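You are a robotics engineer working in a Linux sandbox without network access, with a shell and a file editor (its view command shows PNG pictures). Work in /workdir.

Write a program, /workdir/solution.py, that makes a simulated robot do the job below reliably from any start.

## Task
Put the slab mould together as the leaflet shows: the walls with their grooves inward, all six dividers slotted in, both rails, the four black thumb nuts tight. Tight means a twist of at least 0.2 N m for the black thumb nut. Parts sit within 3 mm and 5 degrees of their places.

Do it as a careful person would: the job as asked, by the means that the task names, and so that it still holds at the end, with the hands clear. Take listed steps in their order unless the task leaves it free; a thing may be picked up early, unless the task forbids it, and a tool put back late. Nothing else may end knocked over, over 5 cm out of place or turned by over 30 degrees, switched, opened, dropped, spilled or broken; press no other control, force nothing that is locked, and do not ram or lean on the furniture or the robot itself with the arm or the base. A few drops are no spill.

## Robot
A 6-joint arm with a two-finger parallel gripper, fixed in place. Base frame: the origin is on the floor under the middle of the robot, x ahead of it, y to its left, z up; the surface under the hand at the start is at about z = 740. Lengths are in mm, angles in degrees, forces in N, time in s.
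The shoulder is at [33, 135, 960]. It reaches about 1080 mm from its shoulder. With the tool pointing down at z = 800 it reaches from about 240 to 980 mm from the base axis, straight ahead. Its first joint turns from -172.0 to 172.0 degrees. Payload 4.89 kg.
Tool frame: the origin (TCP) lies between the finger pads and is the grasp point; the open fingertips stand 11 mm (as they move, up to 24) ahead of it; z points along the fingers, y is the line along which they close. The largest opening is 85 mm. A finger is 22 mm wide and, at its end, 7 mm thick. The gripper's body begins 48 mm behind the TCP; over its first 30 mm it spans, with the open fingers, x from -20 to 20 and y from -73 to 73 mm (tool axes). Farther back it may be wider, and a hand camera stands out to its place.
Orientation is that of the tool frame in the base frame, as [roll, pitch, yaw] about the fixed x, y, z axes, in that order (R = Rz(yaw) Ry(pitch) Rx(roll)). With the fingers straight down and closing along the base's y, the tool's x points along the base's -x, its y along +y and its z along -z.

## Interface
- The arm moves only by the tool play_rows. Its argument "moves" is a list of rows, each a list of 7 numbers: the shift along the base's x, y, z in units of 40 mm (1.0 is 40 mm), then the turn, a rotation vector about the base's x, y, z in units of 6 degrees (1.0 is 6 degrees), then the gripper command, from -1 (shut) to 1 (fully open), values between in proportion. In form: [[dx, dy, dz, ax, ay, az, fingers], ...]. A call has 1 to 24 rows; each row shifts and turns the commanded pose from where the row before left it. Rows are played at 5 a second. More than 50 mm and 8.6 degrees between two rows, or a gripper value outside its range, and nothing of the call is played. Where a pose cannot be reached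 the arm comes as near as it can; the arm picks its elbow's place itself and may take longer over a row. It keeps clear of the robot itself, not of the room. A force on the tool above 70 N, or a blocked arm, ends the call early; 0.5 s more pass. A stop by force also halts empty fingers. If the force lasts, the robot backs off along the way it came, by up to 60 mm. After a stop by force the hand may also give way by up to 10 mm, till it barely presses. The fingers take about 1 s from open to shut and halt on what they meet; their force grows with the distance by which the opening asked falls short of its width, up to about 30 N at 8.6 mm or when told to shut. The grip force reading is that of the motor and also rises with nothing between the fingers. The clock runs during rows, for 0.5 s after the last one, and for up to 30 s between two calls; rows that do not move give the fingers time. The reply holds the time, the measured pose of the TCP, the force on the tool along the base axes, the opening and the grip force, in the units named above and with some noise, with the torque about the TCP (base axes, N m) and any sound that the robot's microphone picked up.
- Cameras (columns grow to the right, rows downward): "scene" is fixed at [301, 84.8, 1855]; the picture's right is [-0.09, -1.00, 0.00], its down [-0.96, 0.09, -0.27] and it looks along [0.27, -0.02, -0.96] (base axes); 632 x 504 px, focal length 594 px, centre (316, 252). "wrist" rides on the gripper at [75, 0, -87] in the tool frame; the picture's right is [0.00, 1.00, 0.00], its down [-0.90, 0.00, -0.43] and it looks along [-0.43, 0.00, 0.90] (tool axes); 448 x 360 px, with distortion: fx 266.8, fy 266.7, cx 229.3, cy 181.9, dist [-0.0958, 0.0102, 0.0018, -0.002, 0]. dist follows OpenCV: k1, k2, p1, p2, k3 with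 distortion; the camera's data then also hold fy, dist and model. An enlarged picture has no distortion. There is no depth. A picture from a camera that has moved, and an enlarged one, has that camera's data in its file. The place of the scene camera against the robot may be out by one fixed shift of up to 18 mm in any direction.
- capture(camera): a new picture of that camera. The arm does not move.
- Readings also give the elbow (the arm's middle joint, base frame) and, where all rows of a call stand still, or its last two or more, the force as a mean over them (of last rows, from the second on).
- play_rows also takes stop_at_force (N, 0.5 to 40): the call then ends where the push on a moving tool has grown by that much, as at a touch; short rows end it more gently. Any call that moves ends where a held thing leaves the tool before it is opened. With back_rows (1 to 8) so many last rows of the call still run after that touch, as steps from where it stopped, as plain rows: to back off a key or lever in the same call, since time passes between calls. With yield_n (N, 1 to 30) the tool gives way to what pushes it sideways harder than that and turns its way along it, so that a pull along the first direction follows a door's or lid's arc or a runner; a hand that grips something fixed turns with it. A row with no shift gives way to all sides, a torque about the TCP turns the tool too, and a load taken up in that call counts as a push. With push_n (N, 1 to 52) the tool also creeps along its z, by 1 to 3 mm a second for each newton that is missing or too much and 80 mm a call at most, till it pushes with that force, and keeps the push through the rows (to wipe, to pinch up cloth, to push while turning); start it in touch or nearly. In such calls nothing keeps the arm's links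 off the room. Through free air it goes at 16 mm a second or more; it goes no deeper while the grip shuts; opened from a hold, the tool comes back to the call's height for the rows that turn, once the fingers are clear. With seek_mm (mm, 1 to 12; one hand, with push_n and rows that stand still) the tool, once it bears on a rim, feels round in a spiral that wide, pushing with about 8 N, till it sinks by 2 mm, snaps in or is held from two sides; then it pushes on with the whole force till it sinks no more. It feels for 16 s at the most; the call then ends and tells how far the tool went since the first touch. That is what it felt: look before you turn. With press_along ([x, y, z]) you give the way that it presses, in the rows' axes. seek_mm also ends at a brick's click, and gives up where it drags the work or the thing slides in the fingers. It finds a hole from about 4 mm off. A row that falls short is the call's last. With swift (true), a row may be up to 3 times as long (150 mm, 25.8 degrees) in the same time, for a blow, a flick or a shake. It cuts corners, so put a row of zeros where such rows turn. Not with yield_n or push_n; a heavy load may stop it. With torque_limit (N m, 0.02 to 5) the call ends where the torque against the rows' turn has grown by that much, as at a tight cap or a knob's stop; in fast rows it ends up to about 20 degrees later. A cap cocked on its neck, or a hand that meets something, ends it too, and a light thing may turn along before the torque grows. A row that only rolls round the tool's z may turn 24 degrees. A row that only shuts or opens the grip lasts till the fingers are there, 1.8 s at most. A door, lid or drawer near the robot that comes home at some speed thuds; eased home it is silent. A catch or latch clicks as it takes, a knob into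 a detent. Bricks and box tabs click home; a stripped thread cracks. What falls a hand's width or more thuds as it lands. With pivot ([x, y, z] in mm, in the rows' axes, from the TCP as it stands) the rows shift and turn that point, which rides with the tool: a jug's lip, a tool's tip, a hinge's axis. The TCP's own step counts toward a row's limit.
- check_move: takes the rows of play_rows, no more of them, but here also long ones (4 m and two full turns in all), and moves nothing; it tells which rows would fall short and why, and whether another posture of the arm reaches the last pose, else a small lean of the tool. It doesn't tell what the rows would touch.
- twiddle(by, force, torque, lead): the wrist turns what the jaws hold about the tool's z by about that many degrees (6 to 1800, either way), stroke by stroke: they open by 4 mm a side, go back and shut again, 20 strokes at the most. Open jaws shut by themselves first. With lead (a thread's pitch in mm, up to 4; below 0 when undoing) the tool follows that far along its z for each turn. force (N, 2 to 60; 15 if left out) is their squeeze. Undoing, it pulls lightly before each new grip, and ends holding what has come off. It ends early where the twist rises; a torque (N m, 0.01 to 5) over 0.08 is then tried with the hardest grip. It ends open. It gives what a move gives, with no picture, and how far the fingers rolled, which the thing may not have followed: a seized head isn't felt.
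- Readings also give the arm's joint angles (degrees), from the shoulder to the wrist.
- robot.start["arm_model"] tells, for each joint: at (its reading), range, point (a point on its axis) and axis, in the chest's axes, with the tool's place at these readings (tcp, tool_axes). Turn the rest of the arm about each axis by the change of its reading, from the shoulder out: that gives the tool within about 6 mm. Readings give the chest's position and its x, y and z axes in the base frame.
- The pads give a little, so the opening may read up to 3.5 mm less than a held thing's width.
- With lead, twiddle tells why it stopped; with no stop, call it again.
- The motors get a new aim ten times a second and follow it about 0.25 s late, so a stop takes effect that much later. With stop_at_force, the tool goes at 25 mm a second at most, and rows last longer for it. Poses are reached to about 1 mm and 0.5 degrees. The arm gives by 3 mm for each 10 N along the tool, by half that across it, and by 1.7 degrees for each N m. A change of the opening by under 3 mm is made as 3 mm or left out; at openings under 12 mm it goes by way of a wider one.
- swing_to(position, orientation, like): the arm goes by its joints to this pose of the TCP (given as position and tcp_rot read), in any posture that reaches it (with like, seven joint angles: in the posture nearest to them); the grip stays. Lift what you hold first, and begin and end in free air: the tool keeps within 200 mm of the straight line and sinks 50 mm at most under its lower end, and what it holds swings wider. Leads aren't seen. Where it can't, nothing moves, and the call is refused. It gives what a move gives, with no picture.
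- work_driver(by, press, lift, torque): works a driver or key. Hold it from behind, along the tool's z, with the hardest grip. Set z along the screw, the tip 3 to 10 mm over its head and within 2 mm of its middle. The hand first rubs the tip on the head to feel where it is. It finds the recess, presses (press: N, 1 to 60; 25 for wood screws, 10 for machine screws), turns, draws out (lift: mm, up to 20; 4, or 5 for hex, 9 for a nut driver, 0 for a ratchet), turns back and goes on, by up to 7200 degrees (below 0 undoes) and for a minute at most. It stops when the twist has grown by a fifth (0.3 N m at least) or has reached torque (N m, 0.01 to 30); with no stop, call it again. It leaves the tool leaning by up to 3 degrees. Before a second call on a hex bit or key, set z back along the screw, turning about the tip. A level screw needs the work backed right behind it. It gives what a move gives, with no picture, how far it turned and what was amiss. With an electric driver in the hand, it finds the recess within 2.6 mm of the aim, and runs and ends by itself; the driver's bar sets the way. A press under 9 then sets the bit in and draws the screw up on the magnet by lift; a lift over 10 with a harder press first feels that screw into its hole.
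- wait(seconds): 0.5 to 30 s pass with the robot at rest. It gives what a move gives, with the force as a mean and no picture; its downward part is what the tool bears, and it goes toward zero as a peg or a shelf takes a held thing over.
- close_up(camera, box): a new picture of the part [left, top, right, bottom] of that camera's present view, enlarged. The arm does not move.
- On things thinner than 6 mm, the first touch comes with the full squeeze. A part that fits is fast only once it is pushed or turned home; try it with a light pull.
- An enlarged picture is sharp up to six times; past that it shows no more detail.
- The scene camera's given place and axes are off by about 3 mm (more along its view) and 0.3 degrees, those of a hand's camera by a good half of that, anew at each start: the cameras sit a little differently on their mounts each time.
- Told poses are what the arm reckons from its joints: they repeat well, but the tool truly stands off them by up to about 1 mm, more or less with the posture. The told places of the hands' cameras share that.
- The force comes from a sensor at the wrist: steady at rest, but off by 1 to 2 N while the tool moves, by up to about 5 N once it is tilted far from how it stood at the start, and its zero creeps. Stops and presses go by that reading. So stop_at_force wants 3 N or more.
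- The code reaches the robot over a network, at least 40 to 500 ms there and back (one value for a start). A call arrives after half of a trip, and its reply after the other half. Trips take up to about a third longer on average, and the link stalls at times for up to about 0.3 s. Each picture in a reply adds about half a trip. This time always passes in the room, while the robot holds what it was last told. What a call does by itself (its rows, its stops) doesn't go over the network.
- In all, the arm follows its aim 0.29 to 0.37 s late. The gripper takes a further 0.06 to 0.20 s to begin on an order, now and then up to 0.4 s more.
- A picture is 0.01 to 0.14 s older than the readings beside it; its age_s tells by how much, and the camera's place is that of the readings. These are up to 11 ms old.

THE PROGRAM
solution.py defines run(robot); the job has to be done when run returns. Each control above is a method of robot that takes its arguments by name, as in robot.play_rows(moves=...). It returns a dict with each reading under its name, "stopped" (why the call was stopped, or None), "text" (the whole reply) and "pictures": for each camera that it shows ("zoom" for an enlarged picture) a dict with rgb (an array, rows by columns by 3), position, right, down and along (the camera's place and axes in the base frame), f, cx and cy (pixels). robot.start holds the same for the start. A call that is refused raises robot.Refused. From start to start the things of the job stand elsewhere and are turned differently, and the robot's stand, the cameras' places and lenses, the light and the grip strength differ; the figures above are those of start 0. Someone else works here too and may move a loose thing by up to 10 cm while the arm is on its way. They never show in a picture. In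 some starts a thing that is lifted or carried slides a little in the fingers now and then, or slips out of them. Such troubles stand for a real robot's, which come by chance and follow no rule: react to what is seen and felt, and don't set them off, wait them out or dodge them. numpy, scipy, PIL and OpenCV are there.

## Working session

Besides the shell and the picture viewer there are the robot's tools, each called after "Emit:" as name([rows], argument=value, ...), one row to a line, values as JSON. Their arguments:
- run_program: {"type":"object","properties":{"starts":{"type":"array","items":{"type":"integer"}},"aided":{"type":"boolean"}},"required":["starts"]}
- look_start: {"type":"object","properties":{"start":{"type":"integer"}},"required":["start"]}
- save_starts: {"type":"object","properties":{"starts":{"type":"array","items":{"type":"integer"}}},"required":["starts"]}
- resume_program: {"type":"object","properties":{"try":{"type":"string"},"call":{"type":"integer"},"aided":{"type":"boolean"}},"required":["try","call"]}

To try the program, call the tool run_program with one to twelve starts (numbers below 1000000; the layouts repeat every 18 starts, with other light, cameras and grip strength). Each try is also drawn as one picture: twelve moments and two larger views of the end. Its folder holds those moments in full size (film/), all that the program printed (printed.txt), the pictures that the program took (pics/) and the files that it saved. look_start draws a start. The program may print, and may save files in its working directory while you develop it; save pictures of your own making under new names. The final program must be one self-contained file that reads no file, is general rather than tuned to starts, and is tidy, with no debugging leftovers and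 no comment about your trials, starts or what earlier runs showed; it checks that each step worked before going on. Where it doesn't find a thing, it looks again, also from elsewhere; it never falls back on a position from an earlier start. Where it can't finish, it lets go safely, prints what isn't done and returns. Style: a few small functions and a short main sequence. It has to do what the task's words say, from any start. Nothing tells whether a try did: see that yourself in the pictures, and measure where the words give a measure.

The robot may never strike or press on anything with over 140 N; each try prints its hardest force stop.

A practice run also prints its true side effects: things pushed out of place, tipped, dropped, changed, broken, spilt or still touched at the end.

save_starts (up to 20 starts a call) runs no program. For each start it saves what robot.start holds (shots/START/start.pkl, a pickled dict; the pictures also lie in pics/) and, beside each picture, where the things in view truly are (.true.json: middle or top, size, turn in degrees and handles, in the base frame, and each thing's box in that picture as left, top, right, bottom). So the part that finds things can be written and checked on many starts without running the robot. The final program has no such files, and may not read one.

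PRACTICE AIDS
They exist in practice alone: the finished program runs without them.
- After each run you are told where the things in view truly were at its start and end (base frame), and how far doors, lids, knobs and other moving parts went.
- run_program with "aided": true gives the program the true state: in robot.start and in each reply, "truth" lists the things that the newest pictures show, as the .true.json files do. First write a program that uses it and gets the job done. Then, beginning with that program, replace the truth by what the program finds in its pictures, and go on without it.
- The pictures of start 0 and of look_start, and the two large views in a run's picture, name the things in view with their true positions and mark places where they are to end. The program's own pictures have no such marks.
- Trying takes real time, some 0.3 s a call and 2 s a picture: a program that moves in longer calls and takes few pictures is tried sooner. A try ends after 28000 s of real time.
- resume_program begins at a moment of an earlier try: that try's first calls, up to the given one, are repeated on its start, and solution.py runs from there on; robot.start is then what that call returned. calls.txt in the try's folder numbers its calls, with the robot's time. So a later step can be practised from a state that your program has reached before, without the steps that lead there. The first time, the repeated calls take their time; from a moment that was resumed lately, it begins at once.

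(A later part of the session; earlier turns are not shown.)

```bash
cd /workdir; ls; cat build.sh; wc -l src/*.py; cat src/a_geom.py
```

```text
__pycache__
bak
build.sh
pics
runs
shots
solution.py
src
start0
tmp
#!/bin/bash
# usage: build.sh [dbg files...]
cd /workdir; cat src/[a-z]_*.py "$@" > solution.py; python3 -m py_compile solution.py && wc -l solution.py
  143 src/a_geom.py
  197 src/b_vision.py
  163 src/c_arm.py
   82 src/d_survey.py
   16 src/dbg_draw.py
   17 src/dbg_log.py
    3 src/dbg_nonut.py
   20 src/dbg_nut.py
   16 src/dbg_rec1.py
   31 src/dbg_steps.py
   19 src/dbg_truth.py
   70 src/e_plan.py
  168 src/f_bench.py
  192 src/g_job.py
 1137 total
import itertools

import cv2
import numpy as np
from scipy.optimize import least_squares
from scipy.spatial.transform import Rotation

TABLE = 740.0           # height of the bench
FLOOR = TABLE + 19.5    # height of the mould's floor
STUD_X, STUD_Y, STUD_TOP = 116.0, 93.5, 68.5


# ---------------------------------------------------------------- poses

def pose(x=0.0, y=0.0, z=0.0, yaw=0.0, pitch=0.0, roll=0.0):
    T = np.eye(4)
    T[:3, :3] = Rotation.from_euler('xyz', [roll, pitch, yaw], degrees=True).as_matrix()
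    T[:3, 3] = x, y, z
    return T


def twist(d):
    """The pose for a shift (mm) and a rotation vector (degrees)."""
    T = pose(*d[:3])
    T[:3, :3] = Rotation.from_rotvec(d[3:], degrees=True).as_matrix()
    return T


def untwist(T):
    return np.r_[T[:3, 3], Rotation.from_matrix(T[:3, :3]).as_rotvec(degrees=True)]


def apply(T, points):
    return np.asarray(points, float) @ T[:3, :3].T + T[:3, 3]


def bearing_of(v):
    return np.degrees(np.arctan2(v[1], v[0]))


def yaw_of(T):
    return bearing_of(T[:2, 0])


def level(T, z):
    return pose(*T[:2, 3], z, yaw_of(T))


def unit(v):
    return v / np.maximum(np.linalg.norm(v, axis=-1, keepdims=True), 1e-9)


def wrap(angle):
    return (angle + 180.0) % 360.0 - 180.0


inv, norm = np.linalg.inv, np.linalg.norm


# ---------------------------------------------------------------- the parts

class Shape:
    """A kind of part. Its origin is the middle of its top, x its length, +y its grooved side.

    cuts are (x, width) of grooves `deep` into the +y side, or of slots from height slot[0] to slot[1].
    colour is (warmth, greenness, weight of brightness); rest is the height of its top as laid out.
    hold is where it is best gripped: how far off its middle, and how far down the fingertips reach.
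    """

    def __init__(self, name, size, colour, rest, hold=None, cuts=(), deep=0.0, slot=None, holes=(), bevel=0.0):
        self.name, self.size, self.colour, self.rest = name, np.array(size, float), colour, rest
        self.hold, self.cuts, self.deep, self.bevel = hold, cuts, deep, bevel
        a, b, h = size[0] / 2, size[1] / 2, size[2]
        ends = [-a] + [x + s * w / 2 for x, w in cuts for s in (-1, 1)] + [a]
        boxes = [[(x0, -b, -h), (x1, b, 0)] for x0, x1 in zip(ends[::2], ends[1::2])]
        if cuts:
            low, high = slot or (-h, 0)
            boxes.append([(-a, -b, low), (a, b - deep, high)])
        self.boxes = np.array(boxes, float)
        self.cores = self.boxes + np.array([[bevel] * 3, [-bevel] * 3])
        self.edges = np.vstack([box_edges(*core) for core in self.cores])
        marks = [ring(x, y, r, -1) for x, y, r in holes]
        if deep or (slot and slot[1] < 0):
            for x, w in cuts:
                for s in (-1, 1):
                    marks.append(line((x + s * w / 2, b - (deep or 2 * b) + 1, 0), (x + s * w / 2, b - 1, 0),
                                      (-s, 0, 0), 0.5))
        self.marks = np.vstack(marks) if marks else np.zeros((0, 9))


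def line(p, q, outward=(0, 0, 0), step=2.0):
    """Rows of (point, tangent, outward direction) along a line."""
    p, q = np.array(p, float), np.array(q, float)
    n = int(np.clip(norm(q - p) / step, 5, 70))
    points = p + (np.arange(n)[:, None] + 1) / (n + 1) * (q - p)
    return np.hstack([points, np.tile(np.r_[unit(q - p), outward], (n, 1))])


def ring(x, y, r, sign):
    a = np.radians(np.arange(0, 360, 15 if sign < 0 else 5))
    c, s, o = np.cos(a), np.sin(a), np.zeros(len(a))
    return np.stack([x + r * c, y + r * s, o, -s, c, o, sign * c, sign * s, o], 1)


def box_edges(low, high):
    corners = list(itertools.product(*zip(low, high)))
    return np.vstack([line(p, q, step=2.0 if p[0] != q[0] or p[2] != q[2] else 0.7)
                      for p, q in itertools.combinations(corners, 2) if np.sum(np.not_equal(p, q)) == 1])


WOOD = (0.48, 0.08, 1.0)
BASE = Shape('base', (290, 230, 0.6), (-0.025, 0.045, 3.0), FLOOR)
LONG_WALL = Shape('long wall', (264, 24, 45), WOOD, TABLE + 45, (34, 29), [(-STUD_X, 17.2), (STUD_X, 17.2)],
                  deep=5, holes=[(-STUD_X, -2.5, 3.65), (STUD_X, -2.5, 3.65)])
END_WALL = Shape('end wall', (166, 16, 45), WOOD, TABLE + 45, (0, 29), [(-27, 5.2), (27, 5.2)], deep=5, bevel=1.0)
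LONG_DIVIDER = Shape('long divider', (223.4, 4, 44), (-0.55, 0.035, 1.0), TABLE + 51, (24, 21),
                     [(x, 6.5) for x in (-66, -22, 22, 66)], slot=(-44, -23), bevel=0.5)
CROSS_DIVIDER = Shape('cross divider', (155.6, 4, 44), (-0.01, -0.01, 3.0), TABLE + 51, (0, 21),
                      [(-27, 5), (27, 5)], slot=(-21, 0), bevel=0.5)
RAIL = Shape('rail', (212, 20, 9), (0.68, 0.01, 0.0), TABLE + 21, (10, 7.5),
             holes=[(-STUD_Y, 0, 3.85), (STUD_Y, 0, 3.85)], bevel=0.4)
NUT = Shape('thumb nut', (25, 25, 16), (-0.02, -0.01, -2.0), TABLE + 16, (0, 14))
LEAFLET = Shape('leaflet', (420, 20, 0.6), (0.0, 0.0, 3.0), TABLE)
SEAM = Shape('foot of the side wall', (640, 14, 0.6), (0.0, 0.0, -10.0), TABLE)
WALLS, DIVIDERS = (LONG_WALL, END_WALL), (LONG_DIVIDER, CROSS_DIVIDER)
CORNERS = [(sx * STUD_X, sy * STUD_Y) for sx, sy in ((1, 1), (-1, -1), (1, -1), (-1, 1))]
BASE_BOXES = np.array([[(-145, -115, -20), (145, 115, 0)]] +
                      [[(x - 3, y - 3, 0), (x + 3, y + 3, STUD_TOP)] for x, y in CORNERS])

# A leaflet's frame: the middle of its foot, with y to the back. It leans back, here as a flight of steps.
BOARD_BOXES = np.array([[(-213, 10 * k - 3, 0), (213, 150, 19 * (k + 1))] for k in range(14)])

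# The room's frame: the bench's far left corner. The walls, room for switches on them, and the next workplace's leaflet.
ROOM_BOXES = np.array([[(0, 0, 0), (2000, 500, 900)], [(-500, -2000, 0), (0, 500, 900)], [(0, -2000, 290), (16, 0, 900)],
                       *(BOARD_BOXES + (1228, -190, 0))])

# The leaflet's steps: the part, its seats on the base, what it slots into, and how far down it slides.
STEPS = [(LONG_WALL, [pose(0, -91, 45), pose(0, 91, 45, 180)], None, STUD_TOP),
         (END_WALL, [pose(s * STUD_X, 0, 45, s * 90) for s in (-1, 1)], LONG_WALL, 45.0),
         (LONG_DIVIDER, [pose(0, y, 44) for y in (-27, 27)], END_WALL, 45.0),
         (CROSS_DIVIDER, [pose(x, 0, 44, 90) for x in (-22, 22, -66, 66)], LONG_DIVIDER, 45.0),
         (RAIL, [pose(s * STUD_X, 0, 54, 90) for s in (-1, 1)], None, STUD_TOP - 45),
         (NUT, [pose(x, y, 70) for x, y in CORNERS], None, STUD_TOP - 54)]
```

```bash
cd /workdir; cat src/b_vision.py src/c_arm.py
```

```text
# ---------------------------------------------------------------- pictures

def tones(rgb):
    """Brightness, warmth and greenness on a log scale, which leaves the last two alone under shade."""
    r, g, b = np.moveaxis(np.log(rgb + 4.0), -1, 0)
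    return np.stack([(r + g + b) / 3, r - b, g - (r + b) / 2], -1)


def grey_of(views):
    """The tones of the grey bench, which is most of what is light and smooth in wide pictures."""
    t = tones(cv2.blur(np.vstack([view.rgb for view in views]), (5, 5)))
    rough = cv2.morphologyEx(t[..., 0], cv2.MORPH_GRADIENT, np.ones((15, 15)))
    return np.median(t[(rough < np.median(rough)) & (t[..., 0] > np.median(t[..., 0]) - 0.4)], 0)


def likeness(shape, t):
    """How much tones (taken against grey) look like that part; only differences of this matter."""
    warm, green, weight = shape.colour
    return weight * t[..., 0] - np.hypot((t[..., 1] - warm) / 0.2, (t[..., 2] - green) / 0.035)


class View:
    """A picture with its camera; `fix` corrects the told place of that camera."""

    def __init__(self, picture, grey, fix):
        self.rgb, self.grey, self.fix = picture['rgb'].astype(np.float32), grey, fix
        self.told = pose(*picture['position'])
        axes = np.column_stack([picture[k] for k in ('right', 'down', 'along')])
        self.told[:3, :3] = Rotation.from_matrix(axes).as_matrix()
        self.f, self.centre = picture['f'], np.array([picture['cx'], picture['cy']]) - 0.5
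        self.size = np.array(self.rgb.shape[1::-1])

    @property
    def pose(self):
        return self.told @ self.fix

    def project(self, points):
        p = apply(inv(self.pose), points)
        return p[..., :2] / np.maximum(p[..., 2:], 1.0) * self.f + self.centre

    def inside(self, uv, margin=0.0):
        return ((uv >= margin) & (uv <= self.size - 1 - margin)).all(-1)

    def sample(self, uv, image=None):
        uv = uv.astype(np.float32)
        return cv2.remap(self.rgb if image is None else image, uv[..., 0], uv[..., 1], cv2.INTER_LINEAR,
                         borderMode=cv2.BORDER_REPLICATE)


def reach_of_rays(boxes, T, eye, points, grow=0.0):
    """Where each ray from the eye through a point first meets the boxes: 1 is at the point, inf a miss."""
    back = inv(T)
    origin = apply(back, eye)
    step = apply(back, points) - origin
    step[abs(step) < 1e-9] = 1e-9
    low = (boxes[:, None, 0] - grow - origin) / step
    high = (boxes[:, None, 1] + grow - origin) / step
    enter, leave = np.minimum(low, high).max(-1), np.maximum(low, high).min(-1)
    return np.where((enter < leave) & (leave > 0), enter, np.inf).min(0)


def outline(shape, eye):
    """Rows of (point, tangent, outward) along the edges of a part that show from the eye, all in its frame."""
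    if shape is NUT:
        rim = ring(0, 0, shape.size[0] / 2 + 0.3, 1)
        rim[:, 2] = np.where(((eye - rim[:, :3]) * rim[:, 6:]).sum(1) > 0, -10.3, -0.8)
        return rim
    points, tangents = shape.edges[:, :3], shape.edges[:, 3:6]
    across = unit(np.cross(tangents, points - eye))
    found = [shape.marks] if eye[2] > 0 else []
    for out in (across, -across):
        clear = [np.isinf(reach_of_rays(shape.cores, np.eye(4), eye, points + d * out))
                 for d in (0.05, shape.bevel + 1.0, -0.05)]
        found.append(np.hstack([points + shape.bevel * out, tangents, out])[clear[0] & clear[1] & ~clear[2]])
    return np.vstack(found)


def showing(pieces, T, eye, blockers):
    """For each (shape, place) of a group at T: the shape and its unhidden outline in the group's frame."""
    for shape, place in pieces:
        rows = outline(shape, apply(inv(T @ place), eye))
        rows = np.hstack([apply(place, rows[:, :3]), rows[:, 3:6] @ place[:3, :3].T, rows[:, 6:] @ place[:3, :3].T])
        others = [(s.boxes, T @ p) for s, p in pieces if p is not place and s is not BASE]
        for boxes, where in list(blockers) + others:
            rows = rows[reach_of_rays(boxes, where, eye, apply(T, rows[:, :3]), 1.0) > 1.0]
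        yield shape, rows


def alone(shape):
    return [(shape, np.eye(4))]


class Traces:
    """Colour profiles across the expected outline of a part in one view, and how edge-like each spot is."""

    def __init__(self, shape, rows, T, view, span):
        self.view, self.points, self.slack = view, rows[:, :3], 0.5 * (shape is NUT)
        self.uv = view.project(apply(T, self.points))
        along, out = (view.project(apply(T, self.points + 0.1 * rows[:, k:k + 3])) - self.uv for k in (3, 6))
        along = unit(along)
        self.normal = unit(out - along * (out * along).sum(1, keepdims=True))
        self.mm = apply(inv(view.pose) @ T, self.points)[:, 2] / view.f
        self.half = int(np.clip(span / np.median(self.mm), 3, 200)) + 6
        grid = self.uv[:, None] + np.arange(-self.half, self.half + 1)[:, None] * self.normal[:, None]
        self.rgb = np.mean([view.sample(grid + k * along[:, None]) for k in (-2, -1, 0, 1, 2)], 0)
        like = likeness(shape, tones(self.rgb) - view.grey).astype(np.float32)
        step = cv2.filter2D(like, -1, np.float32([[1, 2, 1, 0, -1, -2, -1]]) / 4, borderType=cv2.BORDER_REPLICATE)
        self.step = np.maximum(step, 0) * view.inside(grid, 2)

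    def offsets(self, T):
        """How far (px) the outline would lie outward of the traces' middles with the part at T."""
        return ((self.view.project(apply(T, self.points)) - self.uv) * self.normal).sum(1)

    def slopes(self, T):
        return (np.stack([self.offsets(T @ nudge) for nudge in NUDGES], 1) - self.offsets(T)[:, None]) / 0.05

    def pick(self, T, span):
        """The best edge within span (mm) of the outline at T: its offset (px) and its weight."""
        k, rows = np.arange(2 * self.half + 1), np.arange(len(self.uv))[:, None]
        away = (k - self.half - self.offsets(T)[:, None]) / np.maximum(span / self.mm, 1.5)[:, None]
        peaks = self.step >= cv2.dilate(self.step, np.ones((1, 3)))
        merit = np.minimum(self.step, 2.0) * peaks * np.exp(-0.5 * away ** 2) * (abs(away) < 2)
        best = 5 + merit[:, 5:-5].argmax(1)[:, None]
        near = self.rgb[rows, best + np.arange(-4, 5)]
        contrast = unit(near[:, 1:3].mean(1) - near[:, -3:-1].mean(1))
        fall = np.maximum(-np.diff((near * contrast[:, None]).sum(-1)), 0) * [0.3, 0.8, 1, 1, 1, 1, 0.8, 0.3]
        fine = (fall ** 2 * np.arange(-3.5, 4)).sum(1) / ((fall ** 2).sum(1) + 1e-6)
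        strength = self.step[rows, best][:, 0] * (merit[rows, best][:, 0] > 0)
        return best[:, 0] - self.half + fine, np.clip((strength - 0.25) / 0.5, 0, 1)


NUDGES = [twist(0.05 * d) for d in np.eye(6)]


def traces_of(pieces, T, views, blockers, span):
    """The views are all taken from one place."""
    traces = []
    for shape, rows in showing(pieces, T, views[0].pose[:3, 3], blockers) if views else ():
        for view in views:
            seen = rows[view.inside(view.project(apply(T, rows[:, :3])), 4)]
            if len(seen):
                traces.append(Traces(shape, seen, T, view, span))
    return traces


def search(pieces, T, views, blockers, ranges):
    """The pose near T, within ranges (three of its six freedoms), whose outline lies best on edges."""
    ranges = np.array(ranges, float)
    lever = np.radians(ranges[3:].max()) * pieces[0][0].size[0] / 2
    traces = traces_of(pieces, T, views, blockers, ranges[:3].max() + lever)
    steps = np.array(list(itertools.product(*[np.linspace(-r, r, 15) if r else [0.0] for r in ranges])))
    score = -0.01 * norm(steps / np.maximum(ranges, 1e-9), axis=1) * (1 + sum(len(t.points) for t in traces))
    for t in traces:
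        blur = max(0.7, ranges[:3].max() / 14 / np.median(t.mm))
        wide = cv2.dilate(np.minimum(t.step, 1.5), np.ones((1, 2 * int(blur) + 1)))
        wide = cv2.GaussianBlur(wide, (2 * int(2 * blur) + 1, 1), blur)
        at = np.clip(np.rint(steps @ t.slopes(T).T).astype(int) + t.half, 0, 2 * t.half)
        score = score + wide[np.arange(len(wide)), at].sum(1)
    return T @ twist(steps[score.argmax()])


def fit(pieces, T, views, blockers, sigma):
    """Settles T on the edges, held to where it began by sigma. Gives the pose and the share of edge found."""
    prior, sigma, share = T, np.array(sigma, float), 0.0
    for spans in ((1.5, 1.0, 0.6), (0.5, 0.35, 0.25)):
        traces = traces_of(pieces, T, views, blockers, 2 * spans[0])
        for span in spans if traces else ():
            H = np.diag(1 / sigma ** 2)
            g = -H @ untwist(inv(prior) @ T)
            hits = []
            for t in traces:
                at, weight = t.pick(T, span + t.slack)
                miss, J = at - t.offsets(T), t.slopes(T)
                scale = np.maximum((span + 2 * t.slack) / t.mm, 0.6)
                w = weight / (1 + (miss / scale) ** 2) ** 2 / np.maximum(0.25 / t.mm, 1.0) ** 2
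                H, g = H + J.T @ (J * w[:, None]), g + J.T @ (w * miss)
                hits.append((weight > 0.3) & (abs(miss) < np.maximum((0.4 + t.slack) / t.mm, 1.0)))
            T, share = T @ twist(np.linalg.solve(H, g)), np.concatenate(hits).mean()
    return T, share


def find(pieces, T, views, blockers, reach, sigma):
    """Finds a group that lies level within reach (mm) of T. Gives its pose and the share of edge found."""
    turn = 0.0 if pieces[0][0] is NUT else 50.0 / pieces[0][0].size[0]
    for r in (reach, reach / 4) if reach > 4 else (reach,):
        T = search(pieces, T, views, blockers, (r, r, 0, 0, 0, r * turn * 2))
    return fit(pieces, T, views, blockers, sigma)


def find_shifted(shape, T, views, blockers, reach):
    """Finds a part that may have slid or tipped in its own plane by up to reach (mm), as between fingers."""
    swing = 0.01 if shape is NUT else 1.0
    for r in (reach, reach / 3):
        T = search(alone(shape), T, views, blockers, (r, 0, r, 0, 0 if shape is NUT else r, 0))
    return fit(alone(shape), T, views, blockers, (3, 0.3, 3, 0.02, 3 * swing, 0.3 * swing))


# ---------------------------------------------------------------- arm and hand camera

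def downward(x, y, z, yaw):
    """The tool pointing down, with its x (the camera's side) toward yaw."""
    return pose(x, y, z, yaw, 0, 180)


def raised(T, dz):
    return pose(z=dz) @ T


def tip_of(opening):
    """How far the fingertips stand ahead of the TCP."""
    return 24.3 - 57.0 * (1 - np.sqrt(1 - ((opening / 2 - 5) / 57.0) ** 2))


def hand_boxes(opening):
    """The fingers and the hand's body as boxes in the tool's frame; the last one is the camera."""
    y, z = opening / 2, tip_of(opening)
    finger = np.array([[(-11, y, z - 15), (11, y + 8, z)], [(-12, y, z - 40), (12, y + 14, z - 15)],
                       [(-20, y - 2, z - 52), (20, y + 30, z - 34)], [(-20, y - 2, -80), (20, 73, z - 48)]])
    body = [[(-20, -40, -80), (20, 40, -48)], [(-68, -45, -160), (45, 45, -68)], [(45, -18, -125), (98, 18, -66)]]
    return np.vstack([finger, np.sort(finger * [1, -1, 1], axis=1), body])


class Arm:
    def __init__(self, robot):
        self.robot, self.opening, self.bias = robot, 85.0, np.zeros(3)
        self.read(robot.start)
        self.lens = robot.start['pictures']['wrist']
        self.grey, self.fix = np.zeros(3), np.eye(4)
        self.mount = inv(self.pose) @ View(self.lens, self.grey, self.fix).told
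        self.foot = np.add(robot.start['arm_model']['point'][0], robot.start['chest position'])

    def read(self, reply):
        self.state, self.pose = reply, pose(*(reply['position'] + self.bias), *reply['tcp_rot'][::-1])
        return not reply['stopped']

    def joints(self, T):
        """For the tool at T: the first and last joint's angle, the wrist's middle and the forearm's end."""
        wrist = apply(T, (0, 0, -242))
        x, y = (wrist - self.foot)[:2]
        first = np.arctan2(y, x) - np.arcsin(min(134.0 / np.hypot(x, y), 1.0))
        side = np.array([-np.sin(first), np.cos(first), 0.0])
        out = unit(np.cross(T[:3, 2], side))
        last = np.arctan2(out @ T[:3, 1], -out @ T[:3, 0])
        return np.degrees(first), np.degrees(last), wrist, wrist - 100 * out - 134 * side

    def wrist(self, T):
        """Points along the middle of the wrist's three housings."""
        _, _, wrist, forearm = self.joints(T)
        return np.vstack([np.linspace(apply(T, (0, 0, -150)), apply(T, (0, 0, -260)), 4), np.linspace(wrist, forearm, 5)])

    def reaches(self, T):
        _, last, _, forearm = self.joints(T)
        return abs(last) < 168 and 130 < norm(forearm - self.foot) < 809

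    def row(self, start, end):
        turn = Rotation.from_matrix(end[:3, :3] @ start[:3, :3].T).as_rotvec(degrees=True)
        return np.r_[(end[:3, 3] - start[:3, 3]) / 40, turn / 6, self.opening / 42.5 - 1]

    def rows(self, poses, step=35.0, turn=8.0):
        rows = []
        for start, end in zip([self.pose] + poses, poses):
            whole = self.row(start, end)
            n = int(np.ceil(max(norm(whole[:3]) * 40 / step, norm(whole[3:6]) * 6 / turn, 0.5)))
            rows += [np.r_[whole[:6] / n, whole[6]].tolist()] * n
        return rows

    def still(self, count):
        return [self.row(np.eye(4), np.eye(4)).tolist()] * count

    def play(self, rows, **options):
        """Plays the rows; says whether all of them ran."""
        return all(self.read(self.robot.play_rows(moves=rows[k:k + 24], **options)) for k in range(0, len(rows), 24))

    def move(self, *poses, step=35.0, rest=2, **options):
        return self.play(self.rows(list(poses), step) + self.still(rest), **options)

    def between(self, start, end):
        """Poses from start to end that turn the hand the way round that its last joint allows."""
        spins = [first + 180 - last for first, last, *_ in map(self.joints, (start, end))]
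        tilts = [untwist(T @ inv(downward(0, 0, 0, spin)))[3:] for T, spin in zip((start, end), spins)]
        count, poses = int(abs(spins[1] - spins[0]) // 45) + 1, []
        for k in np.arange(1, count + 1) / count:
            place, tilt, spin = (a + k * (b - a) for a, b in ((start[:3, 3], end[:3, 3]), tilts, spins))
            poses.append(twist(np.r_[place, tilt]) @ downward(0, 0, 0, spin))
        return poses

    def settle(self, goal):
        """Comes to the goal finely. Tiny steps aren't followed, so an axis that is off swings out and back."""
        for k in range(9):
            self.locate()
            miss = self.row(self.pose, goal)[:6]
            off = abs(miss * [40, 40, 40, 6, 6, 6]) > (0.24, 0.24, 0.8, 0.2, 0.2, 0.08)
            if not off.any() or k == 8:
                return miss * [40, 40, 40, 6, 6, 6], k
            swing, fingers = off * [0.07, 0.07, 0.07, 0.2, 0.2, 0.25], self.still(1)[0][6]
            out = swing + off * miss * (0.6 if k else 1.0)
            self.play([[*out, fingers], *self.still(1), [*-swing, fingers], *self.still(2)])

    def agree(self, pairs):
        """Makes readings and pictures tell the same tool pose, from pairs (pose read, camera's told pose)."""
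        A = np.vstack([np.hstack([T[:3, :3], np.eye(3)[:, :2]]) for T, _ in pairs])
        v = np.linalg.lstsq(A, np.concatenate([(told - T)[:3, 3] for T, told in pairs]), rcond=None)[0]
        self.mount[:3, :3] = Rotation.from_matrix([(inv(T) @ told)[:3, :3] for T, told in pairs]).mean().as_matrix()
        self.mount[:3, 3], self.bias = v[:3], self.bias + [*v[3:], 0]

    def grip(self, opening):
        self.opening = opening
        self.play(self.still(6))
        return self.state['grip_width']

    @property
    def camera(self):
        return self.pose @ self.mount @ self.fix

    def pixels(self, points):
        """Where points lie in the hand camera's own, distorted picture."""
        p = apply(inv(self.camera), points)
        xy = np.clip(p[:, :2] / np.maximum(p[:, 2:], 1.0), -1.5, 1.5)
        k1, k2 = self.lens.get('dist', (0, 0))[:2]
        r = (xy ** 2).sum(1, keepdims=True)
        return xy * (1 + k1 * r + k2 * r * r) * self.lens['f'] + [self.lens['cx'], self.lens['cy']]

    def picture(self, box=None):
        box = [0, 0, *self.lens['rgb'].shape[1::-1]] if box is None else [int(v) for v in box]
        view = View(self.robot.close_up(camera='wrist', box=box)['pictures']['zoom'], self.grey, self.fix)
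        self.pose = view.told @ inv(self.mount)
        return view

    def locate(self):
        """A picture tells the hand's pose more finely than a move's readings do."""
        self.picture([200, 160, 250, 200])

    def glance(self):
        """A wide picture, without the part that the fingers reach into."""
        view = self.picture()
        view.size[1] = view.centre[1] + 0.12 * view.f
        view.rgb = view.rgb[:view.size[1]]
        return view

    def look(self, pieces, T, blockers, zoom=2.5, margin=12):
        """Enlarged pictures that between them cover what shows of a group of parts at T."""
        points = np.vstack([rows[:, :3] for _, rows in showing(pieces, T, self.camera[:3, 3], blockers)])
        size = np.array(self.lens['rgb'].shape[1::-1])
        uv, tile, views = self.pixels(apply(T, points)), size / zoom, []
        uv = uv[((uv > 2) & (uv < size - 2)).all(1)]
        if not len(uv):
            return views
        low, high = np.maximum(uv.min(0) - margin, 0), np.minimum(uv.max(0) + margin, size)
        counts = np.ceil((high - low) / tile).astype(int)
        for cell in itertools.product(*map(range, counts)):
            middle = low + (np.array(cell) + 0.5) * (high - low) / counts
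            corner = np.clip(middle - tile / 2, 0, size - tile)
            if (abs(uv - middle) < (high - low) / counts / 2).all(1).sum() >= 8:
                views.append(self.picture(np.r_[corner, corner + tile]))
        return views

    def fingers(self):
        return [(hand_boxes(self.state['grip_width'])[:-2], self.pose)]
```

```bash
cd /workdir; cat src/d_survey.py src/e_plan.py
```

```text
# ---------------------------------------------------------------- finding things on the bench

def chart(shape, views, frame, count):
    """A square map of how much each spot looks like that part, at its top and lower down. Steep views count most.

    frame takes the map's pixels (column, row, 1) to places on the bench.
    """
    spots = np.dstack(np.meshgrid(range(count), range(count))) @ frame[:2, :2].T + frame[:2, 2]
    floor = likeness(shape, np.zeros(3)) - (2.0 if shape in DIVIDERS else 0.6)
    total, weights = 1e-6 * floor, 1e-6
    for view in views:
        rgb = cv2.GaussianBlur(view.rgb, (0, 0), np.clip(shape.size[1] / 18, 0.3, 1.4))
        like = np.maximum(likeness(shape, tones(rgb) - view.grey), floor).astype(np.float32)
        fade = cv2.distanceTransform(np.pad(np.ones(view.size[::-1] - 2, np.uint8), 1), cv2.DIST_C, 3).clip(0, 20)
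        lens = np.array([[view.f, 0, view.centre[0]], [0, view.f, view.centre[1]], [0, 0, 1]])
        layers = []
        for z in (shape.rest, shape.rest - 0.8 * shape.size[2]):
            H = lens @ inv(view.pose)[:3] @ np.insert(frame, 2, [0, 0, z], 0)
            layers.append(cv2.warpPerspective(np.dstack([like, fade]), H, (count, count),
                                              flags=cv2.INTER_LINEAR | cv2.WARP_INVERSE_MAP))
        column = np.minimum(*layers)
        like, fade = np.moveaxis(0.6 * layers[0] + 0.4 * column if shape in DIVIDERS else column, -1, 0)
        weight = fade / (1 + ((spots - view.pose[:2, 3]) ** 2).sum(-1) / 200 ** 2) ** 3
        total, weights = total + weight * like, weights + weight
    return (total / weights).astype(np.float32)


def contrast(shape, image, mm):
    """By how much the part's footprint, laid along the rows at each pixel, stands out from what is around it."""
    length, width = (int(v / mm) // 2 * 2 + 1 for v in shape.size[:2] * (0.7 if shape is NUT else 1.0))
    strip, gap = int(np.clip(width // 2, 2, 4)), 3.0 if shape is NUT else 1.5

    def mean(size, dx=0.0, dy=0.0):
        return np.roll(cv2.blur(image, size), (-round(dy), -round(dx)), (0, 1))

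    front, back = (mean((length, strip), dy=s * ((width + strip) / 2 + gap)) for s in (-1, 1))
    ends = np.maximum(*(mean((strip, width), dx=s * ((length + strip) / 2 + gap)) for s in (-1, 1)))
    sides = front if shape in (LEAFLET, SEAM) else np.maximum(front, back)
    return mean((length, width)) - (np.maximum(sides, ends) if shape is NUT else 0.75 * sides + 0.25 * ends)


def candidates(shape, views, near, radius, turn=90.0):
    """Poses within radius and turn of `near` at which that part may lie, as (merit, pose), the likeliest first."""
    mm = float(np.clip(shape.size[1] / 5, 1.3, 2.5 if shape is NUT else 5.0))
    count = int(2 * (radius + shape.size[0] / 2 + 20) / mm)
    half, near = (count - 1) / 2, level(near, shape.rest)
    image = chart(shape, views, near[np.ix_((0, 1, 3), (0, 1, 3))] @ [[mm, 0, -mm * half], [0, mm, -mm * half], [0, 0, 1]], count)
    if shape is LEAFLET:
        image = cv2.morphologyEx(image, cv2.MORPH_CLOSE, np.ones((21, 21)))
    found, kept = [], []
    for yaw in [0.0] if shape is NUT else np.arange(-turn, turn, np.degrees(4 * mm / shape.size[0])):
        turned = cv2.warpAffine(image, cv2.getRotationMatrix2D((half, half), yaw, 1.0), (count, count),
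                                borderMode=cv2.BORDER_REPLICATE)
        merit = contrast(shape, turned, mm)
        for row, column in np.argwhere((merit > 0.25) & (merit >= cv2.dilate(merit, np.ones((15, 15))))):
            if np.hypot(row - half, column - half) * mm < radius:
                found.append((merit[row, column], yaw, (column - half) * mm, (row - half) * mm))
    for merit, yaw, x, y in sorted(found, reverse=True)[:1000]:
        T = near @ pose(yaw=yaw) @ pose(x, y)
        if len(kept) < 16 and not any(covers(shape, K, T) for _, K in kept):
            kept.append((merit, T))
    return kept


def covers(shape, T, other):
    """Whether the middle of the other pose lies on the part at T."""
    return (abs(apply(inv(T), other[:3, 3])[:2]) < shape.size[:2] / 2 + 10).all()


def confirm(pieces, T, views):
    """Fits a candidate to its edges in the two views that show it best. Gives its pose and the share of edge found."""
    shape = pieces[0][0]
    points = apply(T, shape.edges[::10, :3])

    def flaws(view):
        return norm((view.pose - T)[:2, 3]) + 1000 * (1 - view.inside(view.project(points), 6).mean())

    sigma = (5, 5, 0.05, 0.02, 0.02, 0.01 if shape is NUT else 3)
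    fits = [find(pieces, T, [view], [], 5.0, sigma) for view in sorted(views, key=flaws)[:2]]
    return max(fits, key=lambda one: one[1])[0], np.mean([share for _, share in fits])


# ---------------------------------------------------------------- grips and room for the hand

CARRY = 892.0  # height of the TCP on its way: what it holds then clears the studs


def above(T):
    return raised(T, max(CARRY - T[2, 3], 0.0))


def grid_over(box, step):
    axes = [np.linspace(a, b, int((b - a) / step) + 2) for a, b in zip(*box)]
    return np.array(list(itertools.product(*axes)))


def hand_points(opening):
    return np.vstack([grid_over(box, 4 if box[1, 2] > 0 else 12) for box in hand_boxes(opening)])


def clearance(points, obstacles):
    """The least distance from the points to any of the obstacles, which are (boxes, pose)."""
    least = np.inf
    for boxes, T in obstacles:
        p = apply(inv(T), points)
        least = min(least, norm(np.maximum(np.maximum(boxes[:, None, 0] - p, p - boxes[:, None, 1]), 0), axis=-1).min())
    return least


def opening_for(shape):
    return shape.size[1] + 16.0


def grip_pose(shape, side, along, pitch, roll):
    """The tool's pose in the frame of a part that it grips."""
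    deep = shape.hold[1] - 11 * abs(np.sin(np.radians(pitch))) - shape.size[1] / 2 * abs(np.sin(np.radians(roll)))
    return pose(yaw=side) @ pose(along, 0, -deep / 2, 0, pitch, roll) @ downward(0, 0, tip_of(shape.size[1]) - deep / 2, 0)


def grips_of(shape):
    """Every way to grip a part, as (cost, side, along, pitch, roll), the handiest first."""
    best = shape.hold[0]
    if shape is NUT:
        ways = itertools.product(range(0, 360, 15), [0], [0], range(-24, 25, 4))
    elif shape in WALLS:
        alongs = best + np.arange(-100, 101, 20)
        ways = itertools.product((0, 180), alongs[abs(alongs) < 0.3 * shape.size[0]], range(-36, 37, 6), range(-12, 13, 4))
    else:
        ways = itertools.product((0, 180), {best, 0, -best}, range(-24, 25, 4), (-3, 0, 3))
    return sorted((abs(along - best) / 15 + abs(pitch) / 5 + abs(roll) / 3, side, along, pitch, roll)
                  for side, along, pitch, roll in ways)


def ways_round(shape, seat):
    """The poses in which a part is right in that seat."""
    turns = [0] if shape in WALLS else range(0, 360, 30 if shape is NUT else 180)
    return [seat @ pose(yaw=turn) for turn in turns]


def seat_between(seat, mates):
    """The seat, moved into line with the nearest cut of each of two parts that are in place."""
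    ends = []
    for shape, place in mates:
        y = shape.size[1] / 2 - shape.deep if shape.deep else 0
        cuts = apply(inv(seat) @ place, [(x, y, 0) for x, _ in shape.cuts])
        ends.append(cuts[abs(cuts[:, 1]).argmin(), :2])
    if len(ends) < 2:
        return seat
    a, b = sorted(ends, key=lambda end: end[0])
    return seat @ pose(*(a + b) / 2, 0, bearing_of(b - a))
```

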